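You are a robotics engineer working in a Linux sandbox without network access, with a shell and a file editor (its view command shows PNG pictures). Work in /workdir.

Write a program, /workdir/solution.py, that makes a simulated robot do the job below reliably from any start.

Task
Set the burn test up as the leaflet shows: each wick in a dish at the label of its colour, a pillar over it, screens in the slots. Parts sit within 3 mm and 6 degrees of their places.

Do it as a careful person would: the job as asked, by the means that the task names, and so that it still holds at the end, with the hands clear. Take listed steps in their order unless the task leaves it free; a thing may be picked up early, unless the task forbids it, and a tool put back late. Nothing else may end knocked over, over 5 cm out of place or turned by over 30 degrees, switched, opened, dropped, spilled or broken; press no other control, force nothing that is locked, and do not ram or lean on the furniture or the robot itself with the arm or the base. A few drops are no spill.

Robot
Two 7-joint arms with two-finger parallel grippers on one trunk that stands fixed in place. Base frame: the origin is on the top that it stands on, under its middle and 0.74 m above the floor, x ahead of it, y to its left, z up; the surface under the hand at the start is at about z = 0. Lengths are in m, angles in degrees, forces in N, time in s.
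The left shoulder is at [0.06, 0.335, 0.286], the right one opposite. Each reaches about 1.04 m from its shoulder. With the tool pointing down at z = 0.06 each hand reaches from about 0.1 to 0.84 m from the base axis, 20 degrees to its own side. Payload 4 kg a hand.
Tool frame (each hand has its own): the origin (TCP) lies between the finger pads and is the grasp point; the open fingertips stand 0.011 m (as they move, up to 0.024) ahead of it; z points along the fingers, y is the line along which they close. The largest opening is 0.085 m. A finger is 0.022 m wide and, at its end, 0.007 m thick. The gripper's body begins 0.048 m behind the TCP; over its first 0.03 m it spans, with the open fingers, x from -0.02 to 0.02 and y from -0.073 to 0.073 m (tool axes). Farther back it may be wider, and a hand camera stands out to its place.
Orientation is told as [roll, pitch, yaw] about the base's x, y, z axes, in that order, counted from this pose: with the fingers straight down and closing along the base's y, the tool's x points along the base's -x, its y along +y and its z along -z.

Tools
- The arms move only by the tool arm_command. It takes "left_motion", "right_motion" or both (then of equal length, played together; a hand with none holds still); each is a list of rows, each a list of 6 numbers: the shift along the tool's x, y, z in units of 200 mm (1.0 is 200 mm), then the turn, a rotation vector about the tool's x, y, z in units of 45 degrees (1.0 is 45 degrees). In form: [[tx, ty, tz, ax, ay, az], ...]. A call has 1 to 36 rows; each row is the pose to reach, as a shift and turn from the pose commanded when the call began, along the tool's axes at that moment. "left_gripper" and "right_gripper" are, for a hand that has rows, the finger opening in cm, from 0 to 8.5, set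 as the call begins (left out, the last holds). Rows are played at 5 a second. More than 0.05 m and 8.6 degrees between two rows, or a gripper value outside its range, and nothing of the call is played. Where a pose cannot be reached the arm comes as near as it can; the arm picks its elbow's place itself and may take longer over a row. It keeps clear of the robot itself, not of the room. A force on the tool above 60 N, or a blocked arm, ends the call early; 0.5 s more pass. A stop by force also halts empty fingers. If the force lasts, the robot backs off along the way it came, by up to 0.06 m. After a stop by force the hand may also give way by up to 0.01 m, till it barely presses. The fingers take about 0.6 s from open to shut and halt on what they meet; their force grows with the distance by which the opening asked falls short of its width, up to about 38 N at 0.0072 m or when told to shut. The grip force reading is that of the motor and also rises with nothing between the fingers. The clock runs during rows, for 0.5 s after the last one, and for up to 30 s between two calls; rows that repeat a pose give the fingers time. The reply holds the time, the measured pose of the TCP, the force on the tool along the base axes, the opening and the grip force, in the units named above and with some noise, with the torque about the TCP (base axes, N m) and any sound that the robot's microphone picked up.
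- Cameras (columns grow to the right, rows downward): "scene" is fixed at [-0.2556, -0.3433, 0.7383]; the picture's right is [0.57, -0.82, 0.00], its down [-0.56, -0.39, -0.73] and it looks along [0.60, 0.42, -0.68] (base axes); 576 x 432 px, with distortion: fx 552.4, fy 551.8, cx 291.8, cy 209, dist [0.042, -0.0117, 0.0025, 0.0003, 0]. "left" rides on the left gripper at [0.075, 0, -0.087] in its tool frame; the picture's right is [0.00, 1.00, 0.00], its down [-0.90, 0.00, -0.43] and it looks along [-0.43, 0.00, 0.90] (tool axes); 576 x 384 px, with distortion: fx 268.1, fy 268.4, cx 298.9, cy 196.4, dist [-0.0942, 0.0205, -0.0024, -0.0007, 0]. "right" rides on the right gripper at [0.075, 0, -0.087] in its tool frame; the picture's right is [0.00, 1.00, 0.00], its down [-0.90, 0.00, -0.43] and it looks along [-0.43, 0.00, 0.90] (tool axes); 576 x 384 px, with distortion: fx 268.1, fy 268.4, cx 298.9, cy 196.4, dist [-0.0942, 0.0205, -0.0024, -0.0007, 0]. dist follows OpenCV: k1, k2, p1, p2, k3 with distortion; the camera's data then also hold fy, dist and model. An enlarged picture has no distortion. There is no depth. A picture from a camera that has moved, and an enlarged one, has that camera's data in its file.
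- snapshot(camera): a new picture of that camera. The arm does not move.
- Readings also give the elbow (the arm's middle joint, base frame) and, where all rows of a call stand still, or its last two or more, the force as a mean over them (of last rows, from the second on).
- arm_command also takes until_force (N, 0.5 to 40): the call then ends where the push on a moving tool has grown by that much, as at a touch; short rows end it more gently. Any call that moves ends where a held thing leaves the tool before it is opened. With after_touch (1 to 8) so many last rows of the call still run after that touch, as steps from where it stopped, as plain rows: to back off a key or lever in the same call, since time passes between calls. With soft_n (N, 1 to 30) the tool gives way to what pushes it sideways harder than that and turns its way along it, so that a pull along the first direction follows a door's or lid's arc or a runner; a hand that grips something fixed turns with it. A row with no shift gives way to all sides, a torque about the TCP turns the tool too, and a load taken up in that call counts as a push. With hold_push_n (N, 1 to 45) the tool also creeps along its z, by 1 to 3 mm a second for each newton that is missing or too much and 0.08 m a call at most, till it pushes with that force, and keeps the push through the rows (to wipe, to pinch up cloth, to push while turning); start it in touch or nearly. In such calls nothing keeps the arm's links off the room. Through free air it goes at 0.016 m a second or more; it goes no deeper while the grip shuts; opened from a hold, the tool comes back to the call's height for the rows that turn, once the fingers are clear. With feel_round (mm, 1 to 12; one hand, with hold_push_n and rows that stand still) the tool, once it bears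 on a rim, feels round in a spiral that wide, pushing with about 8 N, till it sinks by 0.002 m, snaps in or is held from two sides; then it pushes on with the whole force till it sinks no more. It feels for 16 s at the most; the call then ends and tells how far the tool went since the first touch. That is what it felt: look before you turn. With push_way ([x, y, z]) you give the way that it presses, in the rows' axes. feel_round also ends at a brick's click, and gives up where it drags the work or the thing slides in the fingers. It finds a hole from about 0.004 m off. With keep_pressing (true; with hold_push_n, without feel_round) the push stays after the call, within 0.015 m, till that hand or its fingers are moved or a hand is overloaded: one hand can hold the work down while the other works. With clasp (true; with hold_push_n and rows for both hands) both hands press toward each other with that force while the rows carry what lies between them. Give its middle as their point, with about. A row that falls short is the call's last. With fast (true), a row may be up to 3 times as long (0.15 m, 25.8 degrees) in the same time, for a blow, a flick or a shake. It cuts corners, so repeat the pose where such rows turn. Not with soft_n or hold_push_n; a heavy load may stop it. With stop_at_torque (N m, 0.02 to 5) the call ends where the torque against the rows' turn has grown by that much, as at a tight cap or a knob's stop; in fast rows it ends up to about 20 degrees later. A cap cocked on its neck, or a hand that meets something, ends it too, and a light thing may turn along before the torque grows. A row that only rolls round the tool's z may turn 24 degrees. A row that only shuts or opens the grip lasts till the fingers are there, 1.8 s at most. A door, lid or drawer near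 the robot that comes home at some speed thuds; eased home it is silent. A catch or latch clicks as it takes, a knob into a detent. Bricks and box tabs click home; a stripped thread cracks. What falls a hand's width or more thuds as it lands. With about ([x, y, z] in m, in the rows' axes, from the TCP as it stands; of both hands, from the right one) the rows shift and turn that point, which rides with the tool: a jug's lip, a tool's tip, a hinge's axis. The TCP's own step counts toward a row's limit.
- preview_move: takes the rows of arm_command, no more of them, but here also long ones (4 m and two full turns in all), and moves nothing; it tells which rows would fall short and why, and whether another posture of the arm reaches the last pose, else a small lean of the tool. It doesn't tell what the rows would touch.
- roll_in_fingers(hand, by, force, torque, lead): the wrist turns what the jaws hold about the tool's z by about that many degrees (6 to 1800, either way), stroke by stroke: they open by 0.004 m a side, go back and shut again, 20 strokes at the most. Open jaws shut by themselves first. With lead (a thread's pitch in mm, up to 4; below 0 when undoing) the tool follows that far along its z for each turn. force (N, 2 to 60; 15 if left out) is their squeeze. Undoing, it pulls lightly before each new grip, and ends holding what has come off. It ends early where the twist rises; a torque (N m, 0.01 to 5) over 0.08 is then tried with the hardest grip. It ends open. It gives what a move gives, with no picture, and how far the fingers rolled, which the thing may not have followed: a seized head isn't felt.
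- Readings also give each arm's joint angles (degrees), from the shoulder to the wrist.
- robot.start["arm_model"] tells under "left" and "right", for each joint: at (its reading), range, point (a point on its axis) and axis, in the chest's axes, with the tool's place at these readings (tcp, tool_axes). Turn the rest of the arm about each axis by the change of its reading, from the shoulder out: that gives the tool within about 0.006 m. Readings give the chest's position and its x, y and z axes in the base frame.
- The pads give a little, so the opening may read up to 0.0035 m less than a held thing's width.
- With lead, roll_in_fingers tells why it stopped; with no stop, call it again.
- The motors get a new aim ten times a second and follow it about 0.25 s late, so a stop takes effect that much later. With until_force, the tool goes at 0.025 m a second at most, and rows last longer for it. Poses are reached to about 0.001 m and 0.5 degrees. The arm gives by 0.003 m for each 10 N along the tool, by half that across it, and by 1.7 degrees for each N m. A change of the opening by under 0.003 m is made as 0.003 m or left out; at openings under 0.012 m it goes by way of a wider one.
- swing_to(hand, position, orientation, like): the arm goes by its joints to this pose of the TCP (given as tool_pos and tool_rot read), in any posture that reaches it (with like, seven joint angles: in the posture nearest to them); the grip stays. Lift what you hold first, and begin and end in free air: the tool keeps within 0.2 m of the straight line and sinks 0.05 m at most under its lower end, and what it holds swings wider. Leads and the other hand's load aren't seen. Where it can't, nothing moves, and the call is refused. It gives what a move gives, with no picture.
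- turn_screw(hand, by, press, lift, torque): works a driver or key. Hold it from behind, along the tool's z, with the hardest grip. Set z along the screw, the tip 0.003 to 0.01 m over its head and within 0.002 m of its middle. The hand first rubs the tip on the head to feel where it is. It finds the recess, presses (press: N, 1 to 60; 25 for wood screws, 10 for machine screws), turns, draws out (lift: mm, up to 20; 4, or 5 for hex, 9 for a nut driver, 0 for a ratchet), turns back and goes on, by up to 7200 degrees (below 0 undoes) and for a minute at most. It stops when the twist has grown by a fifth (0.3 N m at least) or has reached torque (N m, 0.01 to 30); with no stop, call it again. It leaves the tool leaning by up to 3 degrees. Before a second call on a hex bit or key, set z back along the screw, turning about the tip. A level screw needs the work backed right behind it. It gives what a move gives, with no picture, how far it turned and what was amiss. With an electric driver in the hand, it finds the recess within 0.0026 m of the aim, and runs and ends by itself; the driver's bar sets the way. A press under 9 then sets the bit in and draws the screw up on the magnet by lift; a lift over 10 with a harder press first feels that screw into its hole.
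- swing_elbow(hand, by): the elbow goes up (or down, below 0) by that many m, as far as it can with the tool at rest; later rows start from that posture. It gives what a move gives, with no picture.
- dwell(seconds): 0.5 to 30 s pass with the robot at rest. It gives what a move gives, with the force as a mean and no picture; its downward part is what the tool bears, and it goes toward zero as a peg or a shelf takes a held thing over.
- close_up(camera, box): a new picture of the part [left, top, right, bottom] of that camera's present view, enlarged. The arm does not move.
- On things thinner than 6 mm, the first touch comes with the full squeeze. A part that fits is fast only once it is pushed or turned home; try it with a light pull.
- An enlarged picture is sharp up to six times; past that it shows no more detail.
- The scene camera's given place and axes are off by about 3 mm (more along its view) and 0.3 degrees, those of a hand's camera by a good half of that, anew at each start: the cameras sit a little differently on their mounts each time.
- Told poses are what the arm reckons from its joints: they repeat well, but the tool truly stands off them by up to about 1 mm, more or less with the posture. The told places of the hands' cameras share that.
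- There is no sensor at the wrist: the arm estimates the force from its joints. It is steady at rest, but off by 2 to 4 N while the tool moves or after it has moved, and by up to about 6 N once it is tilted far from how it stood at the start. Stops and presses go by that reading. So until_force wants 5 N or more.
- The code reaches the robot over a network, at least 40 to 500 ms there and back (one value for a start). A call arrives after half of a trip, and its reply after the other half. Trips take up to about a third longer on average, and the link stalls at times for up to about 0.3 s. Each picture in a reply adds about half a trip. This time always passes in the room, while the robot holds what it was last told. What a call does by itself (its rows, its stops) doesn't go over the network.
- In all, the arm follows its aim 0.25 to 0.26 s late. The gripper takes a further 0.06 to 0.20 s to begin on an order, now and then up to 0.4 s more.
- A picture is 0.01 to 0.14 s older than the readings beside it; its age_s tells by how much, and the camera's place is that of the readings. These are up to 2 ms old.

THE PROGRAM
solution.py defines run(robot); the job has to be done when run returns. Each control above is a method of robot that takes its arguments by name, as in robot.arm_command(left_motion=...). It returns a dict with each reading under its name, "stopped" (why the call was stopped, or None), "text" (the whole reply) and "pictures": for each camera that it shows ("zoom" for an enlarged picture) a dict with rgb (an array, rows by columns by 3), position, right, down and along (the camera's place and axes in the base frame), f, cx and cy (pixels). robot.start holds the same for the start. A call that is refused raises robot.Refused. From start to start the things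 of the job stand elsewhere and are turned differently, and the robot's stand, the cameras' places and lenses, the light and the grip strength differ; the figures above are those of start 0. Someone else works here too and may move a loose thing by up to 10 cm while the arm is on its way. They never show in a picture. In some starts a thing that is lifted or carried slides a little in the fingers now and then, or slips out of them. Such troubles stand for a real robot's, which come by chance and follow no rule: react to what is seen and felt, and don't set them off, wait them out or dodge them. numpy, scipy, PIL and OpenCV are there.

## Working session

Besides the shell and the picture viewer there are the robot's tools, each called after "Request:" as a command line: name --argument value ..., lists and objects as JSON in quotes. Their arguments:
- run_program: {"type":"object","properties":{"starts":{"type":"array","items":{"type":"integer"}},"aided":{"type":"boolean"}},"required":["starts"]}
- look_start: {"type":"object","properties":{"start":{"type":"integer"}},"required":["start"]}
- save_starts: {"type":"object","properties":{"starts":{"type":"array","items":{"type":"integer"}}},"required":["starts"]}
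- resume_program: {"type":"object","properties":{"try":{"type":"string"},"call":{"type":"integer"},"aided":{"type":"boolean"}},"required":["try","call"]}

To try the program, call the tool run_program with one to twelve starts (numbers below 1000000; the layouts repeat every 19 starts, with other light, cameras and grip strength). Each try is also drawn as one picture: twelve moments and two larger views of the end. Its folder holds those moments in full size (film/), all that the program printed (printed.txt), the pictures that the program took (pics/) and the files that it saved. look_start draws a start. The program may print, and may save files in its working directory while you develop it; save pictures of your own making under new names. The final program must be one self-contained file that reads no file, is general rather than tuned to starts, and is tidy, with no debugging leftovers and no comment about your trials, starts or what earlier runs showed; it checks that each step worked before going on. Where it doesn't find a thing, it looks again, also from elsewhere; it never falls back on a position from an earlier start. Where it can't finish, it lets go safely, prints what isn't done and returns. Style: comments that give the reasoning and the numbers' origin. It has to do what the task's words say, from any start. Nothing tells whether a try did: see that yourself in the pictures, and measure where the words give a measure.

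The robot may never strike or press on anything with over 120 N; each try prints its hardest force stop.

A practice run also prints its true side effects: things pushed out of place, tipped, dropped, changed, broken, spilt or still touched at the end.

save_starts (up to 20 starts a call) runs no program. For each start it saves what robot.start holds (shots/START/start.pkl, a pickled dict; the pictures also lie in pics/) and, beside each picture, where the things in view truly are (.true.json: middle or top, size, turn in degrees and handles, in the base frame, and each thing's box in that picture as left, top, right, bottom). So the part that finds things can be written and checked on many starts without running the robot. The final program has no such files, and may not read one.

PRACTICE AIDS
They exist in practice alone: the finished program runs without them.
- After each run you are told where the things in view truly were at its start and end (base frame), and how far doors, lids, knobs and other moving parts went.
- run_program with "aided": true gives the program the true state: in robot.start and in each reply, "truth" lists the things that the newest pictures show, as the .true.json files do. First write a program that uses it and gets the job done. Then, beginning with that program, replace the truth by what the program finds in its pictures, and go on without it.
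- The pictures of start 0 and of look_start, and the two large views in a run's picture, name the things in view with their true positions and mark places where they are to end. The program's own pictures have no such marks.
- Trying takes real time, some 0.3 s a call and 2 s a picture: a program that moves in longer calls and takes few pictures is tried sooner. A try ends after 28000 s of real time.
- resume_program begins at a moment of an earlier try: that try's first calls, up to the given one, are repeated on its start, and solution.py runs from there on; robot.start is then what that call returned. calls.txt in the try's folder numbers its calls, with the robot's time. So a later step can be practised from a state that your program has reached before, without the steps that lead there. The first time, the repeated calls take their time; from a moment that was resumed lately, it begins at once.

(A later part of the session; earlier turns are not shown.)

Request:
run_program --starts '[95,96,97,98,99,101,105,107,108,110,112,113]'

```text
start 95: the program ran to its end; ended at 846 s after 424 calls; force stops 0; side effects: none; picture: runs/033_start95/film.png
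truly, at the start (base frame, m): burn test slab middle [0.328, 0.17, 0.012], turned 177.0 degrees; drip dish middle [0.231, 0.321, 0.018], turned 84.0 degrees; red test wick middle [0.258, 0.494, 0.034], turned -123.0 degrees; test pillar middle [0.167, -0.122, 0.026], turned 101.0 degrees; drip dish middle [0.358, 0.323, 0.019], turned -77.0 degrees; green test wick middle [0.283, 0.426, 0.043], turned 118.0 degrees; test pillar middle [0.179, -0.195, 0.019], turned 84.0 degrees; drip dish middle [0.458, 0.316, 0.019], turned 89.0 degrees; blue test wick middle [0.378, 0.495, 0.008], turned 17.0 degrees; test pillar middle [0.318, -0.145, 0.035], turned -90.0 degrees; draught screen middle [0.384, -0.145, 0.057], turned -90.0 degrees; draught screen middle [0.449, -0.145, 0.057], turned -90.0 degrees; burn test leaflet middle [0.62, 0.099, 0.133], turned -92.0 degrees; screen board middle [0.35, -0.145, 0.014], turned -90.0 degrees; green t-shirt middle [0.344, -0.393, 0.036], its own corners (two of the hem, then the upper outer ends) [[0.264, -0.39, 0.003], [0.34, -0.371, 0.002], [0.362, -0.493, 0.001], [0.285, -0.322, 0.003]], the middle of its top edge [0.438, -0.446, 0.002], 18% lying open; dish board middle [0.349, 0.362, 0.005], turned -77.0 degrees
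truly, at the end (base frame, m): burn test slab middle [0.328, 0.17, 0.012], turned 177.0 degrees; drip dish middle [0.227, 0.167, 0.025], turned 174.0 degrees; red test wick middle [0.428, 0.158, 0.053], turned 177.0 degrees; test pillar middle [0.328, 0.163, 0.048], turned 143.0 degrees; drip dish middle [0.327, 0.162, 0.025], turned -81.0 degrees; green test wick middle [0.328, 0.162, 0.053], turned 55.0 degrees; test pillar middle [0.428, 0.157, 0.048], turned 151.0 degrees; drip dish middle [0.427, 0.158, 0.025], turned 71.0 degrees; blue test wick middle [0.228, 0.167, 0.053], turned -107.0 degrees; test pillar middle [0.228, 0.167, 0.048], turned -48.0 degrees; draught screen middle [0.375, 0.164, 0.056], turned -93.0 degrees; draught screen middle [0.275, 0.169, 0.056], turned -93.0 degrees; green t-shirt middle [0.344, -0.393, 0.036], its own corners (two of the hem, then the upper outer ends) [[0.264, -0.39, 0.003], [0.34, -0.371, 0.002], [0.362, -0.493, 0.001], [0.285, -0.322, 0.003]], the middle of its top edge [0.438, -0.446, 0.002], 18% lying open; dish board middle [0.349, 0.362, 0.005], turned -77.0 degrees; burn test leaflet middle [0.62, 0.099, 0.133], turned -92.0 degrees; screen board middle [0.35, -0.145, 0.014], turned -90.0 degrees
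337 A blue wick is askew.
846 The burn test is set up.

start 96: the program ran to its end; ended at 998 s after 478 calls; force stops 0; side effects: none; picture: runs/033_start96/film.png
truly, at the start (base frame, m): burn test slab middle [0.327, 0.214, 0.012], turned -4.0 degrees; drip dish middle [0.213, 0.436, 0.018], turned -26.0 degrees; red test wick middle [0.242, 0.553, 0.043], turned 35.0 degrees; test pillar middle [0.106, -0.014, 0.026], turned 132.0 degrees; drip dish middle [0.352, 0.46, 0.019], turned -166.0 degrees; green test wick middle [0.289, 0.511, 0.043], turned -72.0 degrees; test pillar middle [0.182, -0.108, 0.019], turned -92.0 degrees; drip dish middle [0.42, 0.408, 0.019], turned -99.0 degrees; blue test wick middle [0.507, 0.455, 0.005], turned -71.0 degrees; test pillar middle [0.317, -0.045, 0.035], turned -91.0 degrees; draught screen middle [0.382, -0.046, 0.057], turned -91.0 degrees; draught screen middle [0.447, -0.047, 0.057], turned -91.0 degrees; green t-shirt middle [0.344, -0.293, 0.036], its own corners (two of the hem, then the upper outer ends) [[0.264, -0.29, 0.003], [0.339, -0.271, 0.002], [0.362, -0.393, 0.001], [0.285, -0.222, 0.003]], the middle of its top edge [0.438, -0.346, 0.002], 18% lying open; screen board middle [0.349, -0.046, 0.014], turned -91.0 degrees; burn test leaflet middle [0.617, 0.109, 0.133], turned -91.0 degrees; dish board middle [0.342, 0.461, 0.005], turned -99.0 degrees
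truly, at the end (base frame, m): burn test slab middle [0.327, 0.214, 0.012], turned -4.0 degrees; drip dish middle [0.228, 0.228, 0.025], turned -17.0 degrees; test pillar middle [0.328, 0.222, 0.048], turned 128.0 degrees; drip dish middle [0.328, 0.222, 0.025], turned 143.0 degrees; green test wick middle [0.328, 0.222, 0.053], turned -136.0 degrees; test pillar middle [0.229, 0.229, 0.048], turned 166.0 degrees; drip dish middle [0.427, 0.216, 0.025], turned -133.0 degrees; blue test wick middle [0.428, 0.216, 0.053], turned 104.0 degrees; test pillar middle [0.428, 0.216, 0.048], turned -79.0 degrees; draught screen middle [0.375, 0.215, 0.056], turned -94.0 degrees; draught screen middle [0.278, 0.221, 0.057], turned -94.0 degrees; green t-shirt middle [0.344, -0.293, 0.036], its own corners (two of the hem, then the upper outer ends) [[0.264, -0.29, 0.003], [0.339, -0.271, 0.002], [0.362, -0.393, 0.001], [0.285, -0.222, 0.003]], the middle of its top edge [0.438, -0.346, 0.002], 18% lying open; burn test leaflet middle [0.617, 0.109, 0.133], turned -91.0 degrees; dish board middle [0.342, 0.461, 0.005], turned -99.0 degrees; screen board middle [0.348, -0.046, 0.014], turned -91.0 degrees
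131 Trouble: the left arm was stopped: stopped in row 11 (left hand): the force on the tool changed by as much as was asked; the commanded pose now lies o
262 Trouble: the left arm was stopped: stopped in row 10 (left hand): the held thing left the tool; the commanded pose is now the measured one
998 The burn test is set up.

start 97: the program ran to its end; ended at 1128 s after 614 calls; force stops 0; side effects: none; picture: runs/033_start97/film.png
truly, at the start (base frame, m): burn test slab middle [0.235, 0.026, 0.012], turned -10.0 degrees; drip dish middle [0.254, 0.324, 0.019], turned 130.0 degrees; red test wick middle [0.243, 0.442, 0.005], turned 31.0 degrees; test pillar middle [0.137, -0.151, 0.026], turned 150.0 degrees; drip dish middle [0.316, 0.235, 0.019], turned -93.0 degrees; green test wick middle [0.361, 0.406, 0.034], turned -165.0 degrees; test pillar middle [0.256, -0.242, 0.035], turned -90.0 degrees; drip dish middle [0.464, 0.253, 0.019], turned 97.0 degrees; blue test wick middle [0.456, 0.385, 0.043], turned 102.0 degrees; test pillar middle [0.314, -0.197, 0.035], turned -90.0 degrees; draught screen middle [0.38, -0.197, 0.057], turned -90.0 degrees; draught screen middle [0.445, -0.197, 0.057], turned -90.0 degrees; green t-shirt middle [0.344, -0.443, 0.036], its own corners (two of the hem, then the upper outer ends) [[0.264, -0.44, 0.003], [0.34, -0.421, 0.002], [0.362, -0.543, 0.001], [0.285, -0.372, 0.003]], the middle of its top edge [0.438, -0.496, 0.002], 18% lying open; screen board middle [0.346, -0.197, 0.014], turned -90.0 degrees; burn test leaflet middle [0.627, 0.051, 0.133], turned -90.0 degrees; dish board middle [0.344, 0.315, 0.005], turned -88.0 degrees
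truly, at the end (base frame, m): burn test slab middle [0.235, 0.026, 0.012], turned -10.0 degrees; drip dish middle [0.237, 0.033, 0.025], turned 120.0 degrees; test pillar middle [0.334, 0.016, 0.048], turned 170.0 degrees; drip dish middle [0.138, 0.051, 0.025], turned -87.0 degrees; green test wick middle [0.236, 0.033, 0.053], turned 124.0 degrees; test pillar middle [0.139, 0.051, 0.048], turned -24.0 degrees; drip dish middle [0.335, 0.016, 0.025], turned 57.0 degrees; blue test wick middle [0.335, 0.016, 0.053], turned -153.0 degrees; test pillar middle [0.236, 0.033, 0.048], turned 40.0 degrees; draught screen middle [0.187, 0.038, 0.057], turned -100.0 degrees; draught screen middle [0.286, 0.021, 0.057], turned -100.0 degrees; yellow tea towel middle [0.332, 0.593, 0.021], its own corners [[0.427, 0.674, 0.001], [0.379, 0.586, 0.001], [0.383, 0.502, 0.001], [0.159, 0.649, 0.001]], 24% lying open; screen board middle [0.345, -0.197, 0.014], turned -90.0 degrees; dish board middle [0.344, 0.315, 0.005], turned -88.0 degrees
379 Trouble: the left arm was stopped: stopped in row 6 (left hand): the held thing left the tool; the commanded pose is now the measured one
727 Trouble: the pillar is not where it was
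864 Trouble: the right arm was stopped: stopped in row 5 (right hand): the held thing left the tool; the commanded pose is now the measured one
995 Trouble: the right arm was stopped: stopped in row 5 (right hand): the held thing left the tool; the commanded pose is now the measured one
1128 The burn test is set up.

start 98: the program ran to its end; ended at 797 s after 409 calls; force stops 0; side effects: none; picture: runs/033_start98/film.png
truly, at the start (base frame, m): burn test slab middle [0.331, 0.073, 0.012], turned -20.0 degrees; drip dish middle [0.22, 0.278, 0.016], turned -114.0 degrees; test pillar middle [0.251, -0.095, 0.035], turned -94.0 degrees; drip dish middle [0.363, 0.34, 0.019], turned 72.0 degrees; green test wick middle [0.308, 0.406, 0.043], turned 41.0 degrees; test pillar middle [0.273, -0.216, 0.035], turned -171.0 degrees; drip dish middle [0.482, 0.337, 0.016], turned -120.0 degrees; blue test wick middle [0.515, 0.409, 0.005], turned 118.0 degrees; test pillar middle [0.305, -0.144, 0.035], turned -94.0 degrees; draught screen middle [0.371, -0.149, 0.057], turned -94.0 degrees; draught screen middle [0.436, -0.153, 0.057], turned -94.0 degrees; burn test leaflet middle [0.629, 0.003, 0.133], turned -90.0 degrees; green t-shirt middle [0.344, -0.393, 0.036], its own corners (two of the hem, then the upper outer ends) [[0.264, -0.39, 0.003], [0.34, -0.371, 0.002], [0.362, -0.493, 0.001], [0.285, -0.322, 0.003]], the middle of its top edge [0.438, -0.446, 0.002], 18% lying open; screen board middle [0.337, -0.146, 0.014], turned -94.0 degrees
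truly, at the end (base frame, m): burn test slab middle [0.331, 0.073, 0.012], turned -20.0 degrees; drip dish middle [0.334, 0.081, 0.025], turned -116.0 degrees; test pillar middle [0.43, 0.046, 0.048], turned -69.0 degrees; drip dish middle [0.24, 0.115, 0.025], turned 127.0 degrees; green test wick middle [0.336, 0.08, 0.053], turned -9.0 degrees; test pillar middle [0.24, 0.115, 0.048], turned -116.0 degrees; drip dish middle [0.428, 0.046, 0.025], turned 147.0 degrees; blue test wick middle [0.43, 0.046, 0.053], turned -100.0 degrees; test pillar middle [0.336, 0.08, 0.048], turned -99.0 degrees; draught screen middle [0.377, 0.061, 0.056], turned -110.0 degrees; draught screen middle [0.283, 0.095, 0.056], turned -110.0 degrees; green t-shirt middle [0.344, -0.393, 0.036], its own corners (two of the hem, then the upper outer ends) [[0.264, -0.39, 0.003], [0.34, -0.371, 0.002], [0.362, -0.493, 0.001], [0.285, -0.322, 0.003]], the middle of its top edge [0.438, -0.446, 0.002], 18% lying open; burn test leaflet middle [0.629, 0.003, 0.133], turned -90.0 degrees; screen board middle [0.336, -0.146, 0.014], turned -94.0 degrees; dish board middle [0.351, 0.369, 0.005], turned -91.0 degrees
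359 A blue wick is askew.
797 The burn test is set up.

start 99: the program ran to its end; ended at 944 s after 427 calls; force stops 0; side effects: none; picture: runs/033_start99/film.png
truly, at the start (base frame, m): burn test slab middle [0.247, 0.166, 0.012], turned -161.0 degrees; drip dish middle [0.125, 0.419, 0.017], turned -170.0 degrees; red test wick middle [0.135, 0.505, 0.034], turned 155.0 degrees; drip dish middle [0.213, 0.368, 0.019], turned 121.0 degrees; green test wick middle [0.196, 0.491, 0.043], turned -176.0 degrees; test pillar middle [0.16, -0.14, 0.035], turned -90.0 degrees; drip dish middle [0.359, 0.32, 0.017], turned -136.0 degrees; blue test wick middle [0.364, 0.541, 0.005], turned 28.0 degrees; test pillar middle [0.218, -0.095, 0.035], turned -90.0 degrees; draught screen middle [0.284, -0.095, 0.057], turned -90.0 degrees; draught screen middle [0.349, -0.095, 0.057], turned -90.0 degrees; burn test leaflet middle [0.522, 0.169, 0.133], turned -89.0 degrees; screen board middle [0.25, -0.095, 0.014], turned -90.0 degrees; green t-shirt middle [0.244, -0.343, 0.036], its own corners (two of the hem, then the upper outer ends) [[0.164, -0.34, 0.003], [0.239, -0.321, 0.002], [0.262, -0.443, 0.001], [0.184, -0.272, 0.003]], the middle of its top edge [0.337, -0.397, 0.002], 18% lying open; dish board middle [0.254, 0.412, 0.005], turned -91.0 degrees
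truly, at the end (base frame, m): burn test slab middle [0.247, 0.166, 0.012], turned -161.0 degrees; drip dish middle [0.25, 0.158, 0.025], turned 45.0 degrees; test pillar middle [0.252, 0.158, 0.048], turned 79.0 degrees; drip dish middle [0.345, 0.191, 0.025], turned 155.0 degrees; green test wick middle [0.251, 0.158, 0.053], turned 94.0 degrees; test pillar middle [0.346, 0.19, 0.048], turned -40.0 degrees; drip dish middle [0.156, 0.127, 0.025], turned -160.0 degrees; blue test wick middle [0.155, 0.127, 0.053], turned -12.0 degrees; test pillar middle [0.155, 0.128, 0.048], turned -26.0 degrees; draught screen middle [0.299, 0.179, 0.056], turned -71.0 degrees; draught screen middle [0.199, 0.146, 0.056], turned -71.0 degrees; green t-shirt middle [0.244, -0.343, 0.036], its own corners (two of the hem, then the upper outer ends) [[0.164, -0.34, 0.003], [0.239, -0.321, 0.002], [0.262, -0.443, 0.001], [0.184, -0.272, 0.003]], the middle of its top edge [0.337, -0.397, 0.002], 18% lying open; burn test leaflet middle [0.522, 0.169, 0.133], turned -89.0 degrees; dish board middle [0.254, 0.412, 0.005], turned -91.0 degrees; screen board middle [0.25, -0.095, 0.014], turned -90.0 degrees
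310 Trouble: the left arm was stopped: stopped in row 4 (left hand): the held thing left the tool; the commanded pose is now the measured one
944 The burn test is set up.

start 101: the program ran to its end; ended at 786 s after 397 calls; force stops 0; side effects: none; picture: runs/033_start101/film.png
truly, at the start (base frame, m): burn test slab middle [0.333, 0.209, 0.012], turned -23.0 degrees; drip dish middle [0.25, 0.412, 0.019], turned -81.0 degrees; red test wick middle [0.256, 0.587, 0.006], turned -174.0 degrees; test pillar middle [0.241, -0.016, 0.035], turned -98.0 degrees; drip dish middle [0.327, 0.447, 0.019], turned 92.0 degrees; green test wick middle [0.363, 0.538, 0.043], turned -141.0 degrees; test pillar middle [0.267, -0.127, 0.035], turned -51.0 degrees; drip dish middle [0.468, 0.429, 0.016], turned -79.0 degrees; blue test wick middle [0.432, 0.545, 0.043], turned 125.0 degrees; test pillar middle [0.292, -0.068, 0.035], turned -98.0 degrees; draught screen middle [0.358, -0.076, 0.057], turned -98.0 degrees; draught screen middle [0.422, -0.085, 0.057], turned -98.0 degrees; burn test leaflet middle [0.622, 0.206, 0.133], turned -87.0 degrees; screen board middle [0.324, -0.072, 0.014], turned -98.0 degrees; green t-shirt middle [0.344, -0.293, 0.036], its own corners (two of the hem, then the upper outer ends) [[0.264, -0.29, 0.003], [0.339, -0.271, 0.002], [0.362, -0.393, 0.001], [0.284, -0.222, 0.003]], the middle of its top edge [0.437, -0.347, 0.002], 18% lying open; dish board middle [0.328, 0.464, 0.005], turned -81.0 degrees
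truly, at the end (base frame, m): burn test slab middle [0.333, 0.209, 0.012], turned -23.0 degrees; drip dish middle [0.245, 0.254, 0.025], turned -44.0 degrees; red test wick middle [0.244, 0.254, 0.053], turned -114.0 degrees; test pillar middle [0.43, 0.176, 0.048], turned -60.0 degrees; drip dish middle [0.337, 0.216, 0.025], turned -19.0 degrees; green test wick middle [0.337, 0.215, 0.053], turned 178.0 degrees; test pillar middle [0.338, 0.215, 0.048], turned -14.0 degrees; drip dish middle [0.429, 0.177, 0.025], turned -54.0 degrees; blue test wick middle [0.43, 0.176, 0.053], turned 77.0 degrees; test pillar middle [0.244, 0.255, 0.048], turned -46.0 degrees; draught screen middle [0.383, 0.192, 0.056], turned -113.0 degrees; draught screen middle [0.291, 0.231, 0.056], turned -113.0 degrees; green t-shirt middle [0.344, -0.293, 0.036], its own corners (two of the hem, then the upper outer ends) [[0.264, -0.29, 0.003], [0.339, -0.271, 0.002], [0.362, -0.393, 0.001], [0.284, -0.222, 0.003]], the middle of its top edge [0.437, -0.347, 0.002], 18% lying open; burn test leaflet middle [0.622, 0.206, 0.133], turned -87.0 degrees; dish board middle [0.328, 0.464, 0.005], turned -81.0 degrees; screen board middle [0.323, -0.072, 0.014], turned -98.0 degrees
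199 A dish is askew.
786 The burn test is set up.

start 105: the program ran to its end; ended at 1006 s after 470 calls; force stops 0; side effects: none; picture: runs/033_start105/film.png
truly, at the start (base frame, m): burn test slab middle [0.266, 0.184, 0.012], turned 20.0 degrees; drip dish middle [0.156, 0.375, 0.019], turned 134.0 degrees; test pillar middle [0.073, -0.099, 0.026], turned 62.0 degrees; drip dish middle [0.266, 0.417, 0.019], turned -7.0 degrees; green test wick middle [0.198, 0.506, 0.043], turned -94.0 degrees; test pillar middle [0.16, -0.14, 0.035], turned -90.0 degrees; drip dish middle [0.374, 0.405, 0.019], turned -121.0 degrees; blue test wick middle [0.36, 0.55, 0.005], turned 2.0 degrees; test pillar middle [0.218, -0.095, 0.035], turned -90.0 degrees; draught screen middle [0.284, -0.095, 0.057], turned -90.0 degrees; draught screen middle [0.349, -0.095, 0.057], turned -90.0 degrees; burn test leaflet middle [0.533, 0.131, 0.133], turned -90.0 degrees; screen board middle [0.25, -0.095, 0.014], turned -90.0 degrees; dish board middle [0.271, 0.431, 0.005], turned -96.0 degrees; green t-shirt middle [0.244, -0.343, 0.036], its own corners (two of the hem, then the upper outer ends) [[0.164, -0.34, 0.003], [0.239, -0.321, 0.002], [0.262, -0.443, 0.001], [0.184, -0.272, 0.003]], the middle of its top edge [0.337, -0.397, 0.002], 18% lying open
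truly, at the end (base frame, m): burn test slab middle [0.266, 0.184, 0.012], turned 20.0 degrees; drip dish middle [0.169, 0.156, 0.025], turned -176.0 degrees; test pillar middle [0.263, 0.19, 0.048], turned 108.0 degrees; drip dish middle [0.263, 0.191, 0.025], turned -62.0 degrees; green test wick middle [0.264, 0.191, 0.053], turned -179.0 degrees; test pillar middle [0.357, 0.225, 0.048], turned -39.0 degrees; drip dish middle [0.357, 0.226, 0.025], turned -161.0 degrees; blue test wick middle [0.357, 0.226, 0.053], turned 24.0 degrees; test pillar middle [0.17, 0.157, 0.048], turned -24.0 degrees; draught screen middle [0.314, 0.206, 0.056], turned -70.0 degrees; draught screen middle [0.219, 0.171, 0.057], turned -70.0 degrees; green t-shirt middle [0.244, -0.343, 0.036], its own corners (two of the hem, then the upper outer ends) [[0.164, -0.34, 0.003], [0.239, -0.321, 0.002], [0.262, -0.443, 0.001], [0.184, -0.272, 0.003]], the middle of its top edge [0.337, -0.397, 0.002], 18% lying open; burn test leaflet middle [0.533, 0.131, 0.133], turned -90.0 degrees; dish board middle [0.271, 0.431, 0.005], turned -96.0 degrees; screen board middle [0.249, -0.095, 0.014], turned -90.0 degrees
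328 A blue wick is askew.
532 Trouble: the red wick is not in the fingers as it was
1006 The burn test is set up.

start 107: the program ran to its end; ended at 797 s after 370 calls; force stops 0; side effects: none; picture: runs/033_start107/film.png
truly, at the start (base frame, m): burn test slab middle [0.313, 0.108, 0.012], turned 92.0 degrees; drip dish middle [0.214, 0.344, 0.019], turned -172.0 degrees; red test wick middle [0.262, 0.485, 0.005], turned 1.0 degrees; test pillar middle [0.089, -0.098, 0.026], turned -116.0 degrees; drip dish middle [0.338, 0.322, 0.019], turned -86.0 degrees; green test wick middle [0.333, 0.407, 0.043], turned -86.0 degrees; test pillar middle [0.26, -0.19, 0.035], turned -90.0 degrees; drip dish middle [0.416, 0.355, 0.019], turned 85.0 degrees; blue test wick middle [0.399, 0.445, 0.043], turned 89.0 degrees; test pillar middle [0.318, -0.145, 0.035], turned -90.0 degrees; draught screen middle [0.384, -0.145, 0.057], turned -90.0 degrees; draught screen middle [0.449, -0.145, 0.057], turned -90.0 degrees; burn test leaflet middle [0.615, 0.183, 0.133], turned -87.0 degrees; green t-shirt middle [0.344, -0.393, 0.036], its own corners (two of the hem, then the upper outer ends) [[0.264, -0.39, 0.003], [0.339, -0.371, 0.002], [0.362, -0.493, 0.001], [0.284, -0.322, 0.003]], the middle of its top edge [0.437, -0.447, 0.002], 18% lying open; screen board middle [0.35, -0.145, 0.014], turned -90.0 degrees; dish board middle [0.336, 0.362, 0.005], turned -86.0 degrees
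truly, at the end (base frame, m): burn test slab middle [0.313, 0.108, 0.012], turned 92.0 degrees; red test wick middle [0.309, 0.008, 0.053], turned 162.0 degrees; test pillar middle [0.31, 0.008, 0.048], turned -86.0 degrees; drip dish middle [0.302, 0.208, 0.025], turned -84.0 degrees; green test wick middle [0.306, 0.108, 0.053], turned -157.0 degrees; test pillar middle [0.301, 0.209, 0.048], turned 4.0 degrees; drip dish middle [0.309, 0.008, 0.025], turned 27.0 degrees; blue test wick middle [0.302, 0.208, 0.053], turned 44.0 degrees; test pillar middle [0.305, 0.108, 0.048], turned -103.0 degrees; draught screen middle [0.308, 0.159, 0.057], turned -178.0 degrees; draught screen middle [0.311, 0.059, 0.057], turned -178.0 degrees; green t-shirt middle [0.344, -0.393, 0.036], its own corners (two of the hem, then the upper outer ends) [[0.264, -0.39, 0.003], [0.339, -0.371, 0.002], [0.362, -0.493, 0.001], [0.284, -0.322, 0.003]], the middle of its top edge [0.437, -0.447, 0.002], 18% lying open; screen board middle [0.349, -0.145, 0.014], turned -90.0 degrees; burn test leaflet middle [0.615, 0.183, 0.133], turned -87.0 degrees; dish board middle [0.336, 0.362, 0.005], turned -86.0 degrees
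truly, parts that move: green mailer right inner wall turns from 90 (shut) to 0 (open) degrees: 0 at the start, 0 to 0 on the way, 0 at the end
796 The burn test is set up.

start 108: the program ran to its end; ended at 1793 s after 889 calls; force stops 0; side effects: none; picture: runs/033_start108/film.png
truly, at the start (base frame, m): burn test slab middle [0.314, 0.212, 0.012], turned 174.0 degrees; drip dish middle [0.265, 0.425, 0.019], turned -90.0 degrees; red test wick middle [0.186, 0.501, 0.005], turned 82.0 degrees; test pillar middle [0.147, -0.045, 0.026], turned 60.0 degrees; drip dish middle [0.35, 0.425, 0.019], turned -90.0 degrees; green test wick middle [0.338, 0.591, 0.005], turned -5.0 degrees; test pillar middle [0.26, -0.09, 0.035], turned -90.0 degrees; drip dish middle [0.484, 0.44, 0.016], turned 152.0 degrees; blue test wick middle [0.47, 0.535, 0.043], turned -16.0 degrees; test pillar middle [0.318, -0.045, 0.035], turned -90.0 degrees; draught screen middle [0.384, -0.045, 0.057], turned -90.0 degrees; draught screen middle [0.449, -0.045, 0.057], turned -90.0 degrees; screen board middle [0.35, -0.045, 0.014], turned -90.0 degrees; dish board middle [0.35, 0.465, 0.005], turned -90.0 degrees; burn test leaflet middle [0.628, 0.156, 0.133], turned -91.0 degrees; green t-shirt middle [0.344, -0.293, 0.036], its own corners (two of the hem, then the upper outer ends) [[0.264, -0.29, 0.003], [0.339, -0.271, 0.002], [0.362, -0.393, 0.001], [0.284, -0.222, 0.003]], the middle of its top edge [0.437, -0.347, 0.002], 18% lying open
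truly, at the end (base frame, m): burn test slab middle [0.314, 0.212, 0.012], turned 174.0 degrees; drip dish middle [0.214, 0.215, 0.025], turned -36.0 degrees; red test wick middle [0.139, -0.263, 0.005], turned 79.0 degrees; test pillar middle [0.147, -0.045, 0.026], turned 60.0 degrees; drip dish middle [0.313, 0.203, 0.025], turned -126.0 degrees; green test wick middle [0.313, 0.204, 0.053], turned 142.0 degrees; test pillar middle [0.26, -0.09, 0.035], turned -90.0 degrees; drip dish middle [0.413, 0.193, 0.025], turned 113.0 degrees; blue test wick middle [0.215, 0.215, 0.053], turned -91.0 degrees; test pillar middle [0.318, -0.045, 0.035], turned -90.0 degrees; draught screen middle [0.384, -0.045, 0.057], turned -90.0 degrees; draught screen middle [0.449, -0.045, 0.057], turned -90.0 degrees; green t-shirt middle [0.344, -0.293, 0.036], its own corners (two of the hem, then the upper outer ends) [[0.264, -0.29, 0.003], [0.339, -0.271, 0.002], [0.362, -0.393, 0.001], [0.284, -0.222, 0.003]], the middle of its top edge [0.437, -0.347, 0.002], 18% lying open; screen board middle [0.35, -0.045, 0.014], turned -90.0 degrees; burn test leaflet middle [0.628, 0.156, 0.133], turned -91.0 degrees; dish board middle [0.35, 0.465, 0.005], turned -90.0 degrees
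184 Trouble: the fingers missed the dish
548 Trouble: the fingers missed the red wick
550 Trouble: it found no way there; nothing moved
671 Trouble: the fingers missed the red wick
786 Trouble: the fingers missed the red wick
988 Trouble: the red wick is not where it was
1106 Trouble: the fingers missed the red wick
1218 Trouble: the fingers missed the red wick
1297 Trouble: there is no free way to move a wick
1434 Trouble: the fingers missed the red wick
1516 Trouble: there is no free way to move a wick
1598 Trouble: there is no free way to move a wick
1708 Trouble: there is no free way to move a wick
1787 Trouble: there is no free way to move a wick
1793 Not done: red wick, pillar, pillar, pillar, screen, screen

start 110: the program ran to its end; ended at 842 s after 386 calls; force stops 0; side effects: none; picture: runs/033_start110/film.png
truly, at the start (base frame, m): burn test slab middle [0.252, 0.214, 0.012], turned -68.0 degrees; drip dish middle [0.269, 0.435, 0.019], turned -93.0 degrees; red test wick middle [0.28, 0.497, 0.043], turned 53.0 degrees; test pillar middle [0.185, -0.055, 0.019], turned -94.0 degrees; drip dish middle [0.354, 0.431, 0.019], turned -93.0 degrees; green test wick middle [0.402, 0.6, 0.005], turned 178.0 degrees; test pillar middle [0.256, -0.126, 0.035], turned -93.0 degrees; drip dish middle [0.467, 0.45, 0.019], turned 5.0 degrees; blue test wick middle [0.464, 0.514, 0.043], turned -72.0 degrees; test pillar middle [0.316, -0.084, 0.035], turned -93.0 degrees; draught screen middle [0.381, -0.087, 0.057], turned -93.0 degrees; draught screen middle [0.446, -0.09, 0.057], turned -93.0 degrees; burn test leaflet middle [0.613, 0.19, 0.133], turned -91.0 degrees; green t-shirt middle [0.344, -0.293, 0.036], its own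 corners (two of the hem, then the upper outer ends) [[0.264, -0.29, 0.003], [0.339, -0.271, 0.002], [0.362, -0.393, 0.001], [0.285, -0.222, 0.003]], the middle of its top edge [0.438, -0.346, 0.002], 18% lying open; screen board middle [0.348, -0.085, 0.014], turned -93.0 degrees; dish board middle [0.356, 0.471, 0.005], turned -93.0 degrees
truly, at the end (base frame, m): burn test slab middle [0.252, 0.214, 0.012], turned -68.0 degrees; drip dish middle [0.222, 0.31, 0.025], turned -173.0 degrees; red test wick middle [0.222, 0.311, 0.053], turned 2.0 degrees; test pillar middle [0.222, 0.311, 0.048], turned -49.0 degrees; drip dish middle [0.259, 0.218, 0.025], turned -131.0 degrees; green test wick middle [0.26, 0.218, 0.053], turned -78.0 degrees; test pillar middle [0.298, 0.124, 0.048], turned -71.0 degrees; drip dish middle [0.298, 0.125, 0.025], turned -95.0 degrees; blue test wick middle [0.298, 0.125, 0.053], turned -152.0 degrees; test pillar middle [0.26, 0.218, 0.048], turned -41.0 degrees; draught screen middle [0.237, 0.262, 0.057], turned -158.0 degrees; draught screen middle [0.276, 0.167, 0.056], turned -158.0 degrees; green t-shirt middle [0.344, -0.293, 0.036], its own corners (two of the hem, then the upper outer ends) [[0.264, -0.29, 0.003], [0.339, -0.271, 0.002], [0.362, -0.393, 0.001], [0.285, -0.222, 0.003]], the middle of its top edge [0.438, -0.346, 0.002], 18% lying open; screen board middle [0.347, -0.086, 0.014], turned -93.0 degrees; dish board middle [0.356, 0.471, 0.005], turned -93.0 degrees; burn test leaflet middle [0.613, 0.19, 0.133], turned -91.0 degrees
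271 A dish is askew.
842 The burn test is set up.

start 112: the program ran to its end; ended at 946 s after 503 calls; force stops 0; side effects: none; picture: runs/033_start112/film.png
truly, at the start (base frame, m): burn test slab middle [0.259, 0.163, 0.012], turned 168.0 degrees; drip dish middle [0.207, 0.434, 0.019], turned 174.0 degrees; red test wick middle [0.258, 0.488, 0.043], turned -81.0 degrees; test pillar middle [0.128, 0.001, 0.019], turned 85.0 degrees; drip dish middle [0.302, 0.405, 0.019], turned -97.0 degrees; green test wick middle [0.323, 0.456, 0.043], turned -118.0 degrees; test pillar middle [0.236, -0.097, 0.035], turned -121.0 degrees; drip dish middle [0.381, 0.377, 0.019], turned 28.0 degrees; blue test wick middle [0.406, 0.44, 0.043], turned -133.0 degrees; test pillar middle [0.265, -0.027, 0.035], turned -89.0 degrees; draught screen middle [0.331, -0.026, 0.057], turned -89.0 degrees; draught screen middle [0.396, -0.024, 0.057], turned -89.0 degrees; burn test leaflet middle [0.579, 0.184, 0.133], turned -90.0 degrees; screen board middle [0.297, -0.027, 0.014], turned -89.0 degrees; dish board middle [0.307, 0.445, 0.005], turned -97.0 degrees; green t-shirt middle [0.294, -0.293, 0.036], its own corners (two of the hem, then the upper outer ends) [[0.214, -0.29, 0.003], [0.289, -0.271, 0.002], [0.312, -0.393, 0.001], [0.234, -0.222, 0.003]], the middle of its top edge [0.387, -0.347, 0.002], 18% lying open
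truly, at the end (base frame, m): burn test slab middle [0.259, 0.163, 0.012], turned 168.0 degrees; drip dish middle [0.16, 0.176, 0.025], turned -138.0 degrees; test pillar middle [0.16, 0.176, 0.048], turned 110.0 degrees; drip dish middle [0.257, 0.155, 0.025], turned -49.0 degrees; green test wick middle [0.258, 0.156, 0.053], turned 161.0 degrees; test pillar middle [0.258, 0.155, 0.048], turned -102.0 degrees; drip dish middle [0.355, 0.135, 0.025], turned -29.0 degrees; blue test wick middle [0.16, 0.176, 0.053], turned 145.0 degrees; test pillar middle [0.356, 0.135, 0.048], turned -101.0 degrees; draught screen middle [0.308, 0.149, 0.057], turned -102.0 degrees; draught screen middle [0.207, 0.17, 0.056], turned -102.0 degrees; green t-shirt middle [0.294, -0.293, 0.036], its own corners (two of the hem, then the upper outer ends) [[0.214, -0.29, 0.003], [0.289, -0.271, 0.002], [0.312, -0.393, 0.001], [0.234, -0.222, 0.003]], the middle of its top edge [0.387, -0.347, 0.002], 18% lying open; screen board middle [0.297, -0.027, 0.014], turned -89.0 degrees; burn test leaflet middle [0.579, 0.184, 0.133], turned -90.0 degrees; dish board middle [0.307, 0.445, 0.005], turned -97.0 degrees
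365 Trouble: the left arm was stopped: stopped in row 5 (left hand): the held thing left the tool; the commanded pose is now the measured one
471 Trouble: the left arm was stopped: stopped in row 4 (left hand): the held thing left the tool; the commanded pose is now the measured one
946 The burn test is set up.

start 113: the program ran to its end; ended at 808 s after 392 calls; force stops 0; side effects: none; picture: runs/033_start113/film.png
truly, at the start (base frame, m): burn test slab middle [0.236, 0.119, 0.012], turned -125.0 degrees; drip dish middle [0.219, 0.33, 0.016], turned -2.0 degrees; red test wick middle [0.275, 0.392, 0.043], turned -104.0 degrees; test pillar middle [0.256, -0.12, 0.035], turned -88.0 degrees; drip dish middle [0.35, 0.325, 0.019], turned -90.0 degrees; green test wick middle [0.416, 0.419, 0.043], turned -1.0 degrees; test pillar middle [0.177, -0.222, 0.019], turned -88.0 degrees; drip dish middle [0.435, 0.325, 0.019], turned -90.0 degrees; blue test wick middle [0.513, 0.443, 0.005], turned -87.0 degrees; test pillar middle [0.291, -0.183, 0.035], turned -120.0 degrees; draught screen middle [0.381, -0.159, 0.057], turned -88.0 degrees; draught screen middle [0.446, -0.156, 0.057], turned -88.0 degrees; burn test leaflet middle [0.606, 0.155, 0.133], turned -86.0 degrees; green t-shirt middle [0.344, -0.393, 0.036], its own corners (two of the hem, then the upper outer ends) [[0.264, -0.39, 0.003], [0.34, -0.371, 0.002], [0.362, -0.493, 0.001], [0.285, -0.322, 0.003]], the middle of its top edge [0.438, -0.446, 0.002], 18% lying open; screen board middle [0.347, -0.161, 0.014], turned -88.0 degrees; dish board middle [0.35, 0.365, 0.005], turned -90.0 degrees
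truly, at the end (base frame, m): burn test slab middle [0.236, 0.119, 0.012], turned -125.0 degrees; drip dish middle [0.242, 0.114, 0.025], turned 84.0 degrees; test pillar middle [0.185, 0.031, 0.048], turned -92.0 degrees; drip dish middle [0.299, 0.197, 0.025], turned -79.0 degrees; green test wick middle [0.242, 0.115, 0.053], turned -72.0 degrees; test pillar middle [0.242, 0.115, 0.048], turned -80.0 degrees; drip dish middle [0.186, 0.032, 0.025], turned -109.0 degrees; blue test wick middle [0.185, 0.032, 0.053], turned 47.0 degrees; test pillar middle [0.299, 0.196, 0.048], turned -20.0 degrees; draught screen middle [0.266, 0.156, 0.056], turned -35.0 degrees; draught screen middle [0.211, 0.076, 0.057], turned -35.0 degrees; yellow tea towel middle [0.332, 0.643, 0.021], its own corners [[0.427, 0.724, 0.001], [0.379, 0.636, 0.001], [0.383, 0.552, 0.001], [0.159, 0.699, 0.001]], 24% lying open; dish board middle [0.35, 0.365, 0.005], turned -90.0 degrees; burn test leaflet middle [0.606, 0.155, 0.133], turned -86.0 degrees; screen board middle [0.347, -0.161, 0.014], turned -87.0 degrees
808 The burn test is set up.
```

```bash
cd /workdir; n=$(grep -n "PLAN red wick" runs/033_start108/log.txt | head -1 | cut -d: -f1); sed -n "$n,+75p" runs/033_start108/log.txt | cut -c1-165;  grep "PLAN\|PRINT" runs/033_start108/log.txt | cut -c1-150
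```

```text
 448.7 PLAN red wick left lean 120 tilt 97 cost 1.3 [186.3 501.8   6. ] -> [ 126.2 -225.8    7.3] STATION
 483.3    swing#198 l [206.6 502.  160. ] dq 1
 484.7    mv#199 l [206.4 501.7  72.8] e [-0.2 -0.3 -0.8] 0.3deg F [-0.6  0.2  0.6] gap 84.7 q [-31  29   3 130  17  41  19] 
 484.7   fit v73 red wick 0.81 moved [ 0.1 -0.1 -0.2] 0.3deg 
 486.5    mv#201 l [206.1 501.7  73.6] e [-0.3 -0.1 -0.1] 0.2deg F [1.1 1.4 0.7] gap 17.9 q [-32  29   3 130  16  41  19] 
 489.2    mv#202 l [187.  501.4  29.8] e [-0.4 -0.2  0.4] 0.2deg F [ 0.9 -0.1  1.4] gap 17.9 q [-32  36   6 134  20  29  17] 
 492.2    mv#203 l [187.6 501.7  26.5] e [0.2 0.1 3. ] 0.2deg F [ 0.4 -0.5  1.4] gap 17.9 q [-31  37   6 134  20  29  17] TOUCH
 493.1    mv#204 l [187.4 501.1  26.5] e [-0.  -0.5 -0.4] 0.4deg F [ 0.4 -1.3  1.4] gap 17.9 q [-31  37   6 134  20  29  16] 
 495.0    mv#205 l [187.6 501.4  26.5] e [ 0.2 -0.2 -0.4] 0.2deg F [-0.4 -0.6  0.6] gap 2.3 q [-31  37   6 134  20  29  16] 
 509.5    mv#207 l [ 128.  -225.6  154.2] e [ 1.1 -0.5 -2.5] 0.3deg F [-1.2 -0.8  0.3] gap 2.3 q [  64   36  -13   91  -18   44 -107] 
 511.1    mv#208 l [ 128.7 -225.6   37.8] e [ 1.4 -0.1 -2.2] 0.2deg F [-0.8  0.2  0.8] gap 2.3 q [  62   48  -15   96  -20   28 -100] 
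 513.4    mv#209 l [ 128.7 -226.    26.5] e [ 1.4 -0.5 -1.6] 0.2deg F [-1.1 -0.2  3.9] gap 2.3 q [  62   50  -16   96  -18   26 -101] 
 513.4   lower -> -1.4
 515.1    mv#210 l [ 128.  -225.8   26.6] e [ 0.7 -0.3 -1.5] 0.2deg F [-2.   0.7  5. ] gap 17.9 q [  62   50  -16   96  -18   26 -101] 
 516.8    mv#211 l [ 142.6 -211.9   71.6] e [ 1.5 -0.2 -2.6] 0.1deg F [-1.3  0.4  1. ] gap 17.9 q [  59   44  -16   97  -18   32 -101] 
 518.9    mv#212 l [ 142.3 -211.9   71.4] e [ 1.2 -0.2 -2.8] 0.2deg F [-1.   0.4  0.9] gap 84.7 q [  60   44  -16   97  -18   32 -101] 
 518.9   fit v74 red wick 0.73 moved [ 2.9 -0.2 -0.5] 1.2deg 
 518.9 PLAN red wick left lean 90 tilt 98 cost 3.2 [ 129.  -226.1    5.7] -> [193.7 484.    7. ] STATION
 528.2    mv#214 l [ 142.9 -212.5  157.7] e [ 1.8 -0.8 -2.3] 0.3deg F [-0.9 -2.1  1.4] gap 84.7 q [  61   36  -14   92  -18   44 -105] 
 531.2    swing#215 l [ 109.8 -217.7  160. ] dq 1
 532.6    mv#216 l [ 110.4 -217.7   77.3] e [ 0.6  0.  -0.1] 0.2deg F [-0.8 -0.2  0.3] gap 84.7 q [ 106   45   21   90    2   42 -135] 
 532.6   fit v75 red wick 0.81 moved [-0.7 -0.9  0.1] 0.1deg 
 534.3    mv#218 l [ 109.4 -218.3   78.1] e [0.2 0.2 0.7] 0.3deg F [-1.2 -1.3  0. ] gap 17.5 q [ 106   45   21   90    2   42 -135] 
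 537.0    mv#219 l [ 123.3 -223.2   31.9] e [0.5 0.3 0.4] 0.3deg F [-1.6 -1.7  0.4] gap 17.5 q [ 104   50   20   90    1   36 -134] 
 539.8    mv#220 l [ 123.1 -223.4   28. ] e [0.3 0.1 2.3] 0.3deg F [ 0.2 -0.8  4.7] gap 17.5 q [ 104   50   20   90    0   36 -134] 
 540.7    mv#221 l [ 123.  -223.2   28.1] e [ 0.2  0.3 -0.3] 0.3deg F [ 0.1 -1.5  1.3] gap 17.5 q [ 104   50   20   90    0   36 -134] 
 542.6    mv#222 l [ 123.  -223.3   28.1] e [ 0.2  0.2 -0.3] 0.3deg F [-1.1 -1.2  0.9] gap 0.0 q [ 104   50   20   90    0   36 -134] 
 544.3    mv#223 l [ 123.  -223.3   28.1] e [ 0.2  0.2 -0.3] 0.3deg F [-1.1 -1.3  0.9] gap 17.9 q [ 104   50   20   90    0   36 -134] 
 545.9    mv#224 l [ 109.5 -218.3   76.6] e [0.3 0.2 0.3] 0.2deg F [-0.5 -0.7  0.4] gap 17.9 q [ 107   45   22   90    1   42 -135] 
 548.0    mv#225 l [ 109.6 -218.3   76.2] e [ 0.4  0.2 -0.1] 0.3deg F [-0.5 -0.7  0.4] gap 85.1 q [ 107   45   22   90    1   42 -135] 
 548.0 PRINT Trouble: the fingers missed the red wick
 550.3 REFUSED swing_to it found no way there; nothing moved
 550.3 PRINT Trouble: it found no way there; nothing moved
 561.9    swing#229 l [440. 480. 320.] dq 3
 580.3    swing#244 r [ 440. -160.  320.] dq 1
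 595.4 GATHER [('red wick', [138.0, -241.0, 6.0], 98), ('green wick', [338.0, 592.0, 6.0], 97), ('pillar', [147.0, -45.0, 26.0], 0), ('pillar', [318.0, -45.0, 35.0],
 595.4 INSPECT ['dish', 'dish', 'dish', 'blue wick']
 624.0    swing#258 l [288.4 206.5 160. ] dq 2
 630.9    swing#264 l [288.4 206.5 160. ] dq 2
 637.5    swing#270 l [288.4 206.5 160. ] dq 1
 637.5   slab v88 0.89 n889 [-0. -0. -0.] 0.00deg
 637.5   fit v89 dish 0.70 moved [0.2 0.1 0.1] 0.8deg  CHECK n3
 637.5   fit v90 dish 0.74 moved [-0.1  0.2  0. ] 0.0deg  CHECK n3
 637.5   fit v91 dish 0.73 moved [0.3 0.4 0.1] 0.6deg  CHECK n3
 637.5   fit v92 blue wick 0.84 moved [0.8 0.7 0.7] 0.1deg  CHECK n3
 637.5 SURVEY [('red wick', [138.0, -241.0, 6.0], 98), ('green wick', [338.0, 592.0, 6.0], 97), ('pillar', [147.0, -45.0, 26.0], 0), ('pillar', [318.0, -45.0, 35.0],
 637.5 PLAN red wick left lean 90 tilt 98 cost 2.2 [ 137.7 -241.4    6. ] -> [193.7 484.    7. ] STATION
 653.6    swing#276 l [ 123.6 -225.9  160. ] dq 2
 655.0    mv#277 l [ 123.4 -225.8   77.5] e [-0.2  0.1  0.1] 0.3deg F [-0.7 -0.4  2.2] gap 85.1 q [  93   41    4   95   18   33 -122] 
 655.0   fit v103 red wick 0.77 moved [-0.9  0.6  0. ] 0.1deg 
 656.7    mv#279 l [ 122.6 -225.1   76.9] e [-0.2  0.2 -0.5] 0.1deg F [-1.4 -0.8  0.7] gap 17.5 q [  92   41    4   96   17   33 -122] 
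 659.4    mv#280 l [ 133.7 -235.2   31. ] e [ 0.4  0.1 -0.6] 0.1deg F [-0.3 -0.9  0.6] gap 17.5 q [  92   47    5   95   18   28 -122] 
 662.1    mv#281 l [ 133.7 -235.1   28.1] e [0.4 0.2 2.4] 0.2deg F [-0.9  0.2  4.2] gap 17.9 q [  91   47    4   95   18   27 -123] 
 663.1    mv#282 l [ 133.6 -235.    28.2] e [ 0.3  0.3 -0.3] 0.2deg F [-0.8 -1.1  0.8] gap 17.5 q [  92   47    4   95   18   27 -123] 
 665.0    mv#283 l [ 133.5 -235.6   29.5] e [ 0.2 -0.3  1. ] 0.3deg F [ 0.3 -1.3  3.5] gap 0.0 q [  92   47    4   95   18   27 -123] 
 666.9    mv#284 l [ 133.4 -235.1   28.3] e [ 0.1  0.2 -0.2] 0.3deg F [ 0.8 -0.8  0.8] gap 17.9 q [  92   47    4   95   18   27 -123] 
 668.5    mv#285 l [ 122.8 -225.5   77.1] e [-0.  -0.2  0.8] 0.3deg F [ 0.4 -1.8  2.3] gap 17.9 q [  92   41    4   96   18   32 -122] 
 670.6    mv#286 l [ 122.9 -225.3   76.7] e [0.1 0.  0.4] 0.3deg F [ 0.5 -1.8  2.2] gap 85.1 q [  92   41    4   96   18   32 -122] 
 670.6 PRINT Trouble: the fingers missed the red wick
 680.3    swing#288 l [440. 480. 320.] dq 1
 696.9    swing#303 r [ 440. -160.  320.] dq 0
 711.7   strays wick []
 711.7 GATHER [('green wick', [338.0, 592.0, 6.0], 97), ('red wick', [138.0, -242.0, 6.0], 98), ('pillar', [147.0, -45.0, 26.0], 0), ('pillar', [318.0, -45.0, 35.0],
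 711.7 INSPECT ['dish', 'dish', 'dish', 'blue wick']
 739.0    swing#317 l [288.4 206.5 160. ] dq 2
 745.7    swing#323 l [288.4 206.5 160. ] dq 2
 752.3    swing#329 l [288.4 206.5 160. ] dq 1
 752.3   slab v116 0.89 n889 [ 0.   0.  -0.1] 0.00deg
 752.3   fit v117 dish 0.70 moved [ 0.2  0.1 -0. ] 0.8deg  CHECK n3
 752.3   fit v118 dish 0.75 moved [-0.1  0.3  0. ] 0.0deg  CHECK n3
 752.3   fit v119 dish 0.72 moved [0.3 0.4 0.2] 0.6deg  CHECK n3
 752.3   fit v120 blue wick 0.84 moved [0.8 0.6 0.7] 0.1deg  CHECK n3
 752.3 SURVEY [('green wick', [338.0, 592.0, 6.0], 97), ('red wick', [138.0, -242.0, 6.0], 98), ('pillar', [147.0, -45.0, 26.0], 0), ('pillar', [318.0, -45.0, 35.0],
 752.3 PLAN red wick left lean 90 tilt 98 cost 2.2 [ 138.1 -241.8    6. ] -> [193.7 484.    7. ] STATION
 769.2    swing#335 l [ 123.8 -226.6  160. ] dq 2
 770.5    mv#336 l [ 124.1 -226.9   77. ] e [ 0.3 -0.3 -0.4] 0.2deg F [-0.7 -0.1  0.7] gap 85.1 q [  92   42    3   95   18   34 -123] 
  88.3 PLAN dish left lean 0 tilt 13 cost 0.3 [484.5 440.3  15.9] -> [412.7 193.3  25. ] 
 166.1 PLAN dish left lean 10 tilt 0 cost 0.5 [349.8 425.4  19. ] -> [313.3 203.9  25. ] 
 184.0 PRINT Trouble: the fingers missed the dish
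 262.4 PLAN dish left lean 10 tilt 0 cost 0.4 [415.4 438.8  19. ] -> [313.3 203.9  25. ] 
 309.2 PLAN dish right lean -20 tilt 0 cost 0.8 [264.8 425.5  19. ] -> [213.8 214.5  25. ] 
 358.6 PLAN blue wick left lean 20 tilt 0 cost 0.9 [469.5 535.3  42.4] -> [213.8 214.5  53. ] 
 448.7 PLAN red wick left lean 120 tilt 97 cost 1.3 [186.3 501.8   6. ] -> [ 126.2 -225.8    7.3] STATION
 518.9 PLAN red wick left lean 90 tilt 98 cost 3.2 [ 129.  -226.1    5.7] -> [193.7 484.    7. ] STATION
 548.0 PRINT Trouble: the fingers missed the red wick
 550.3 PRINT Trouble: it found no way there; nothing moved
 637.5 PLAN red wick left lean 90 tilt 98 cost 2.2 [ 137.7 -241.4    6. ] -> [193.7 484.    7. ] STATION
 670.6 PRINT Trouble: the fingers missed the red wick
 752.3 PLAN red wick left lean 90 tilt 98 cost 2.2 [ 138.1 -241.8    6. ] -> [193.7 484.    7. ] STATION
 785.9 PRINT Trouble: the fingers missed the red wick
 869.0 PLAN green wick left lean -90 tilt 94 cost 0.9 [337.7 592.1   7.7] -> [172.  513.7   7. ] STATION
 906.9 PLAN green wick left lean 60 tilt 97 cost 3.5 [167.8 515.    6.2] -> [313.3 203.9  53. ] 
 977.3 PLAN red wick left lean 20 tilt 40 cost 0.9 [341.2 629.6  15.3] -> [412.7 193.3  53. ] 
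 988.1 PRINT Trouble: the red wick is not where it was
1073.6 PLAN red wick left lean 90 tilt 98 cost 2.2 [ 135.7 -237.6    5.7] -> [172.  513.7   7. ] STATION
1106.0 PRINT Trouble: the fingers missed the red wick
1186.0 PLAN red wick left lean 90 tilt 98 cost 2.2 [ 139.4 -244.7    6. ] -> [172.  513.7   7. ] STATION
1218.0 PRINT Trouble: the fingers missed the red wick
1297.2 PRINT Trouble: there is no free way to move a wick
1406.9 PLAN red wick left lean -90 tilt 98 cost 3.8 [ 141.7 -255.7    5.6] -> [172.  513.7   7. ] STATION
1433.8 PRINT Trouble: the fingers missed the red wick
1515.6 PRINT Trouble: there is no free way to move a wick
1598.2 PRINT Trouble: there is no free way to move a wick
1708.4 PRINT Trouble: there is no free way to move a wick
1787.1 PRINT Trouble: there is no free way to move a wick
1792.9 PRINT Not done: red wick, pillar, pillar, pillar, screen, screen
```

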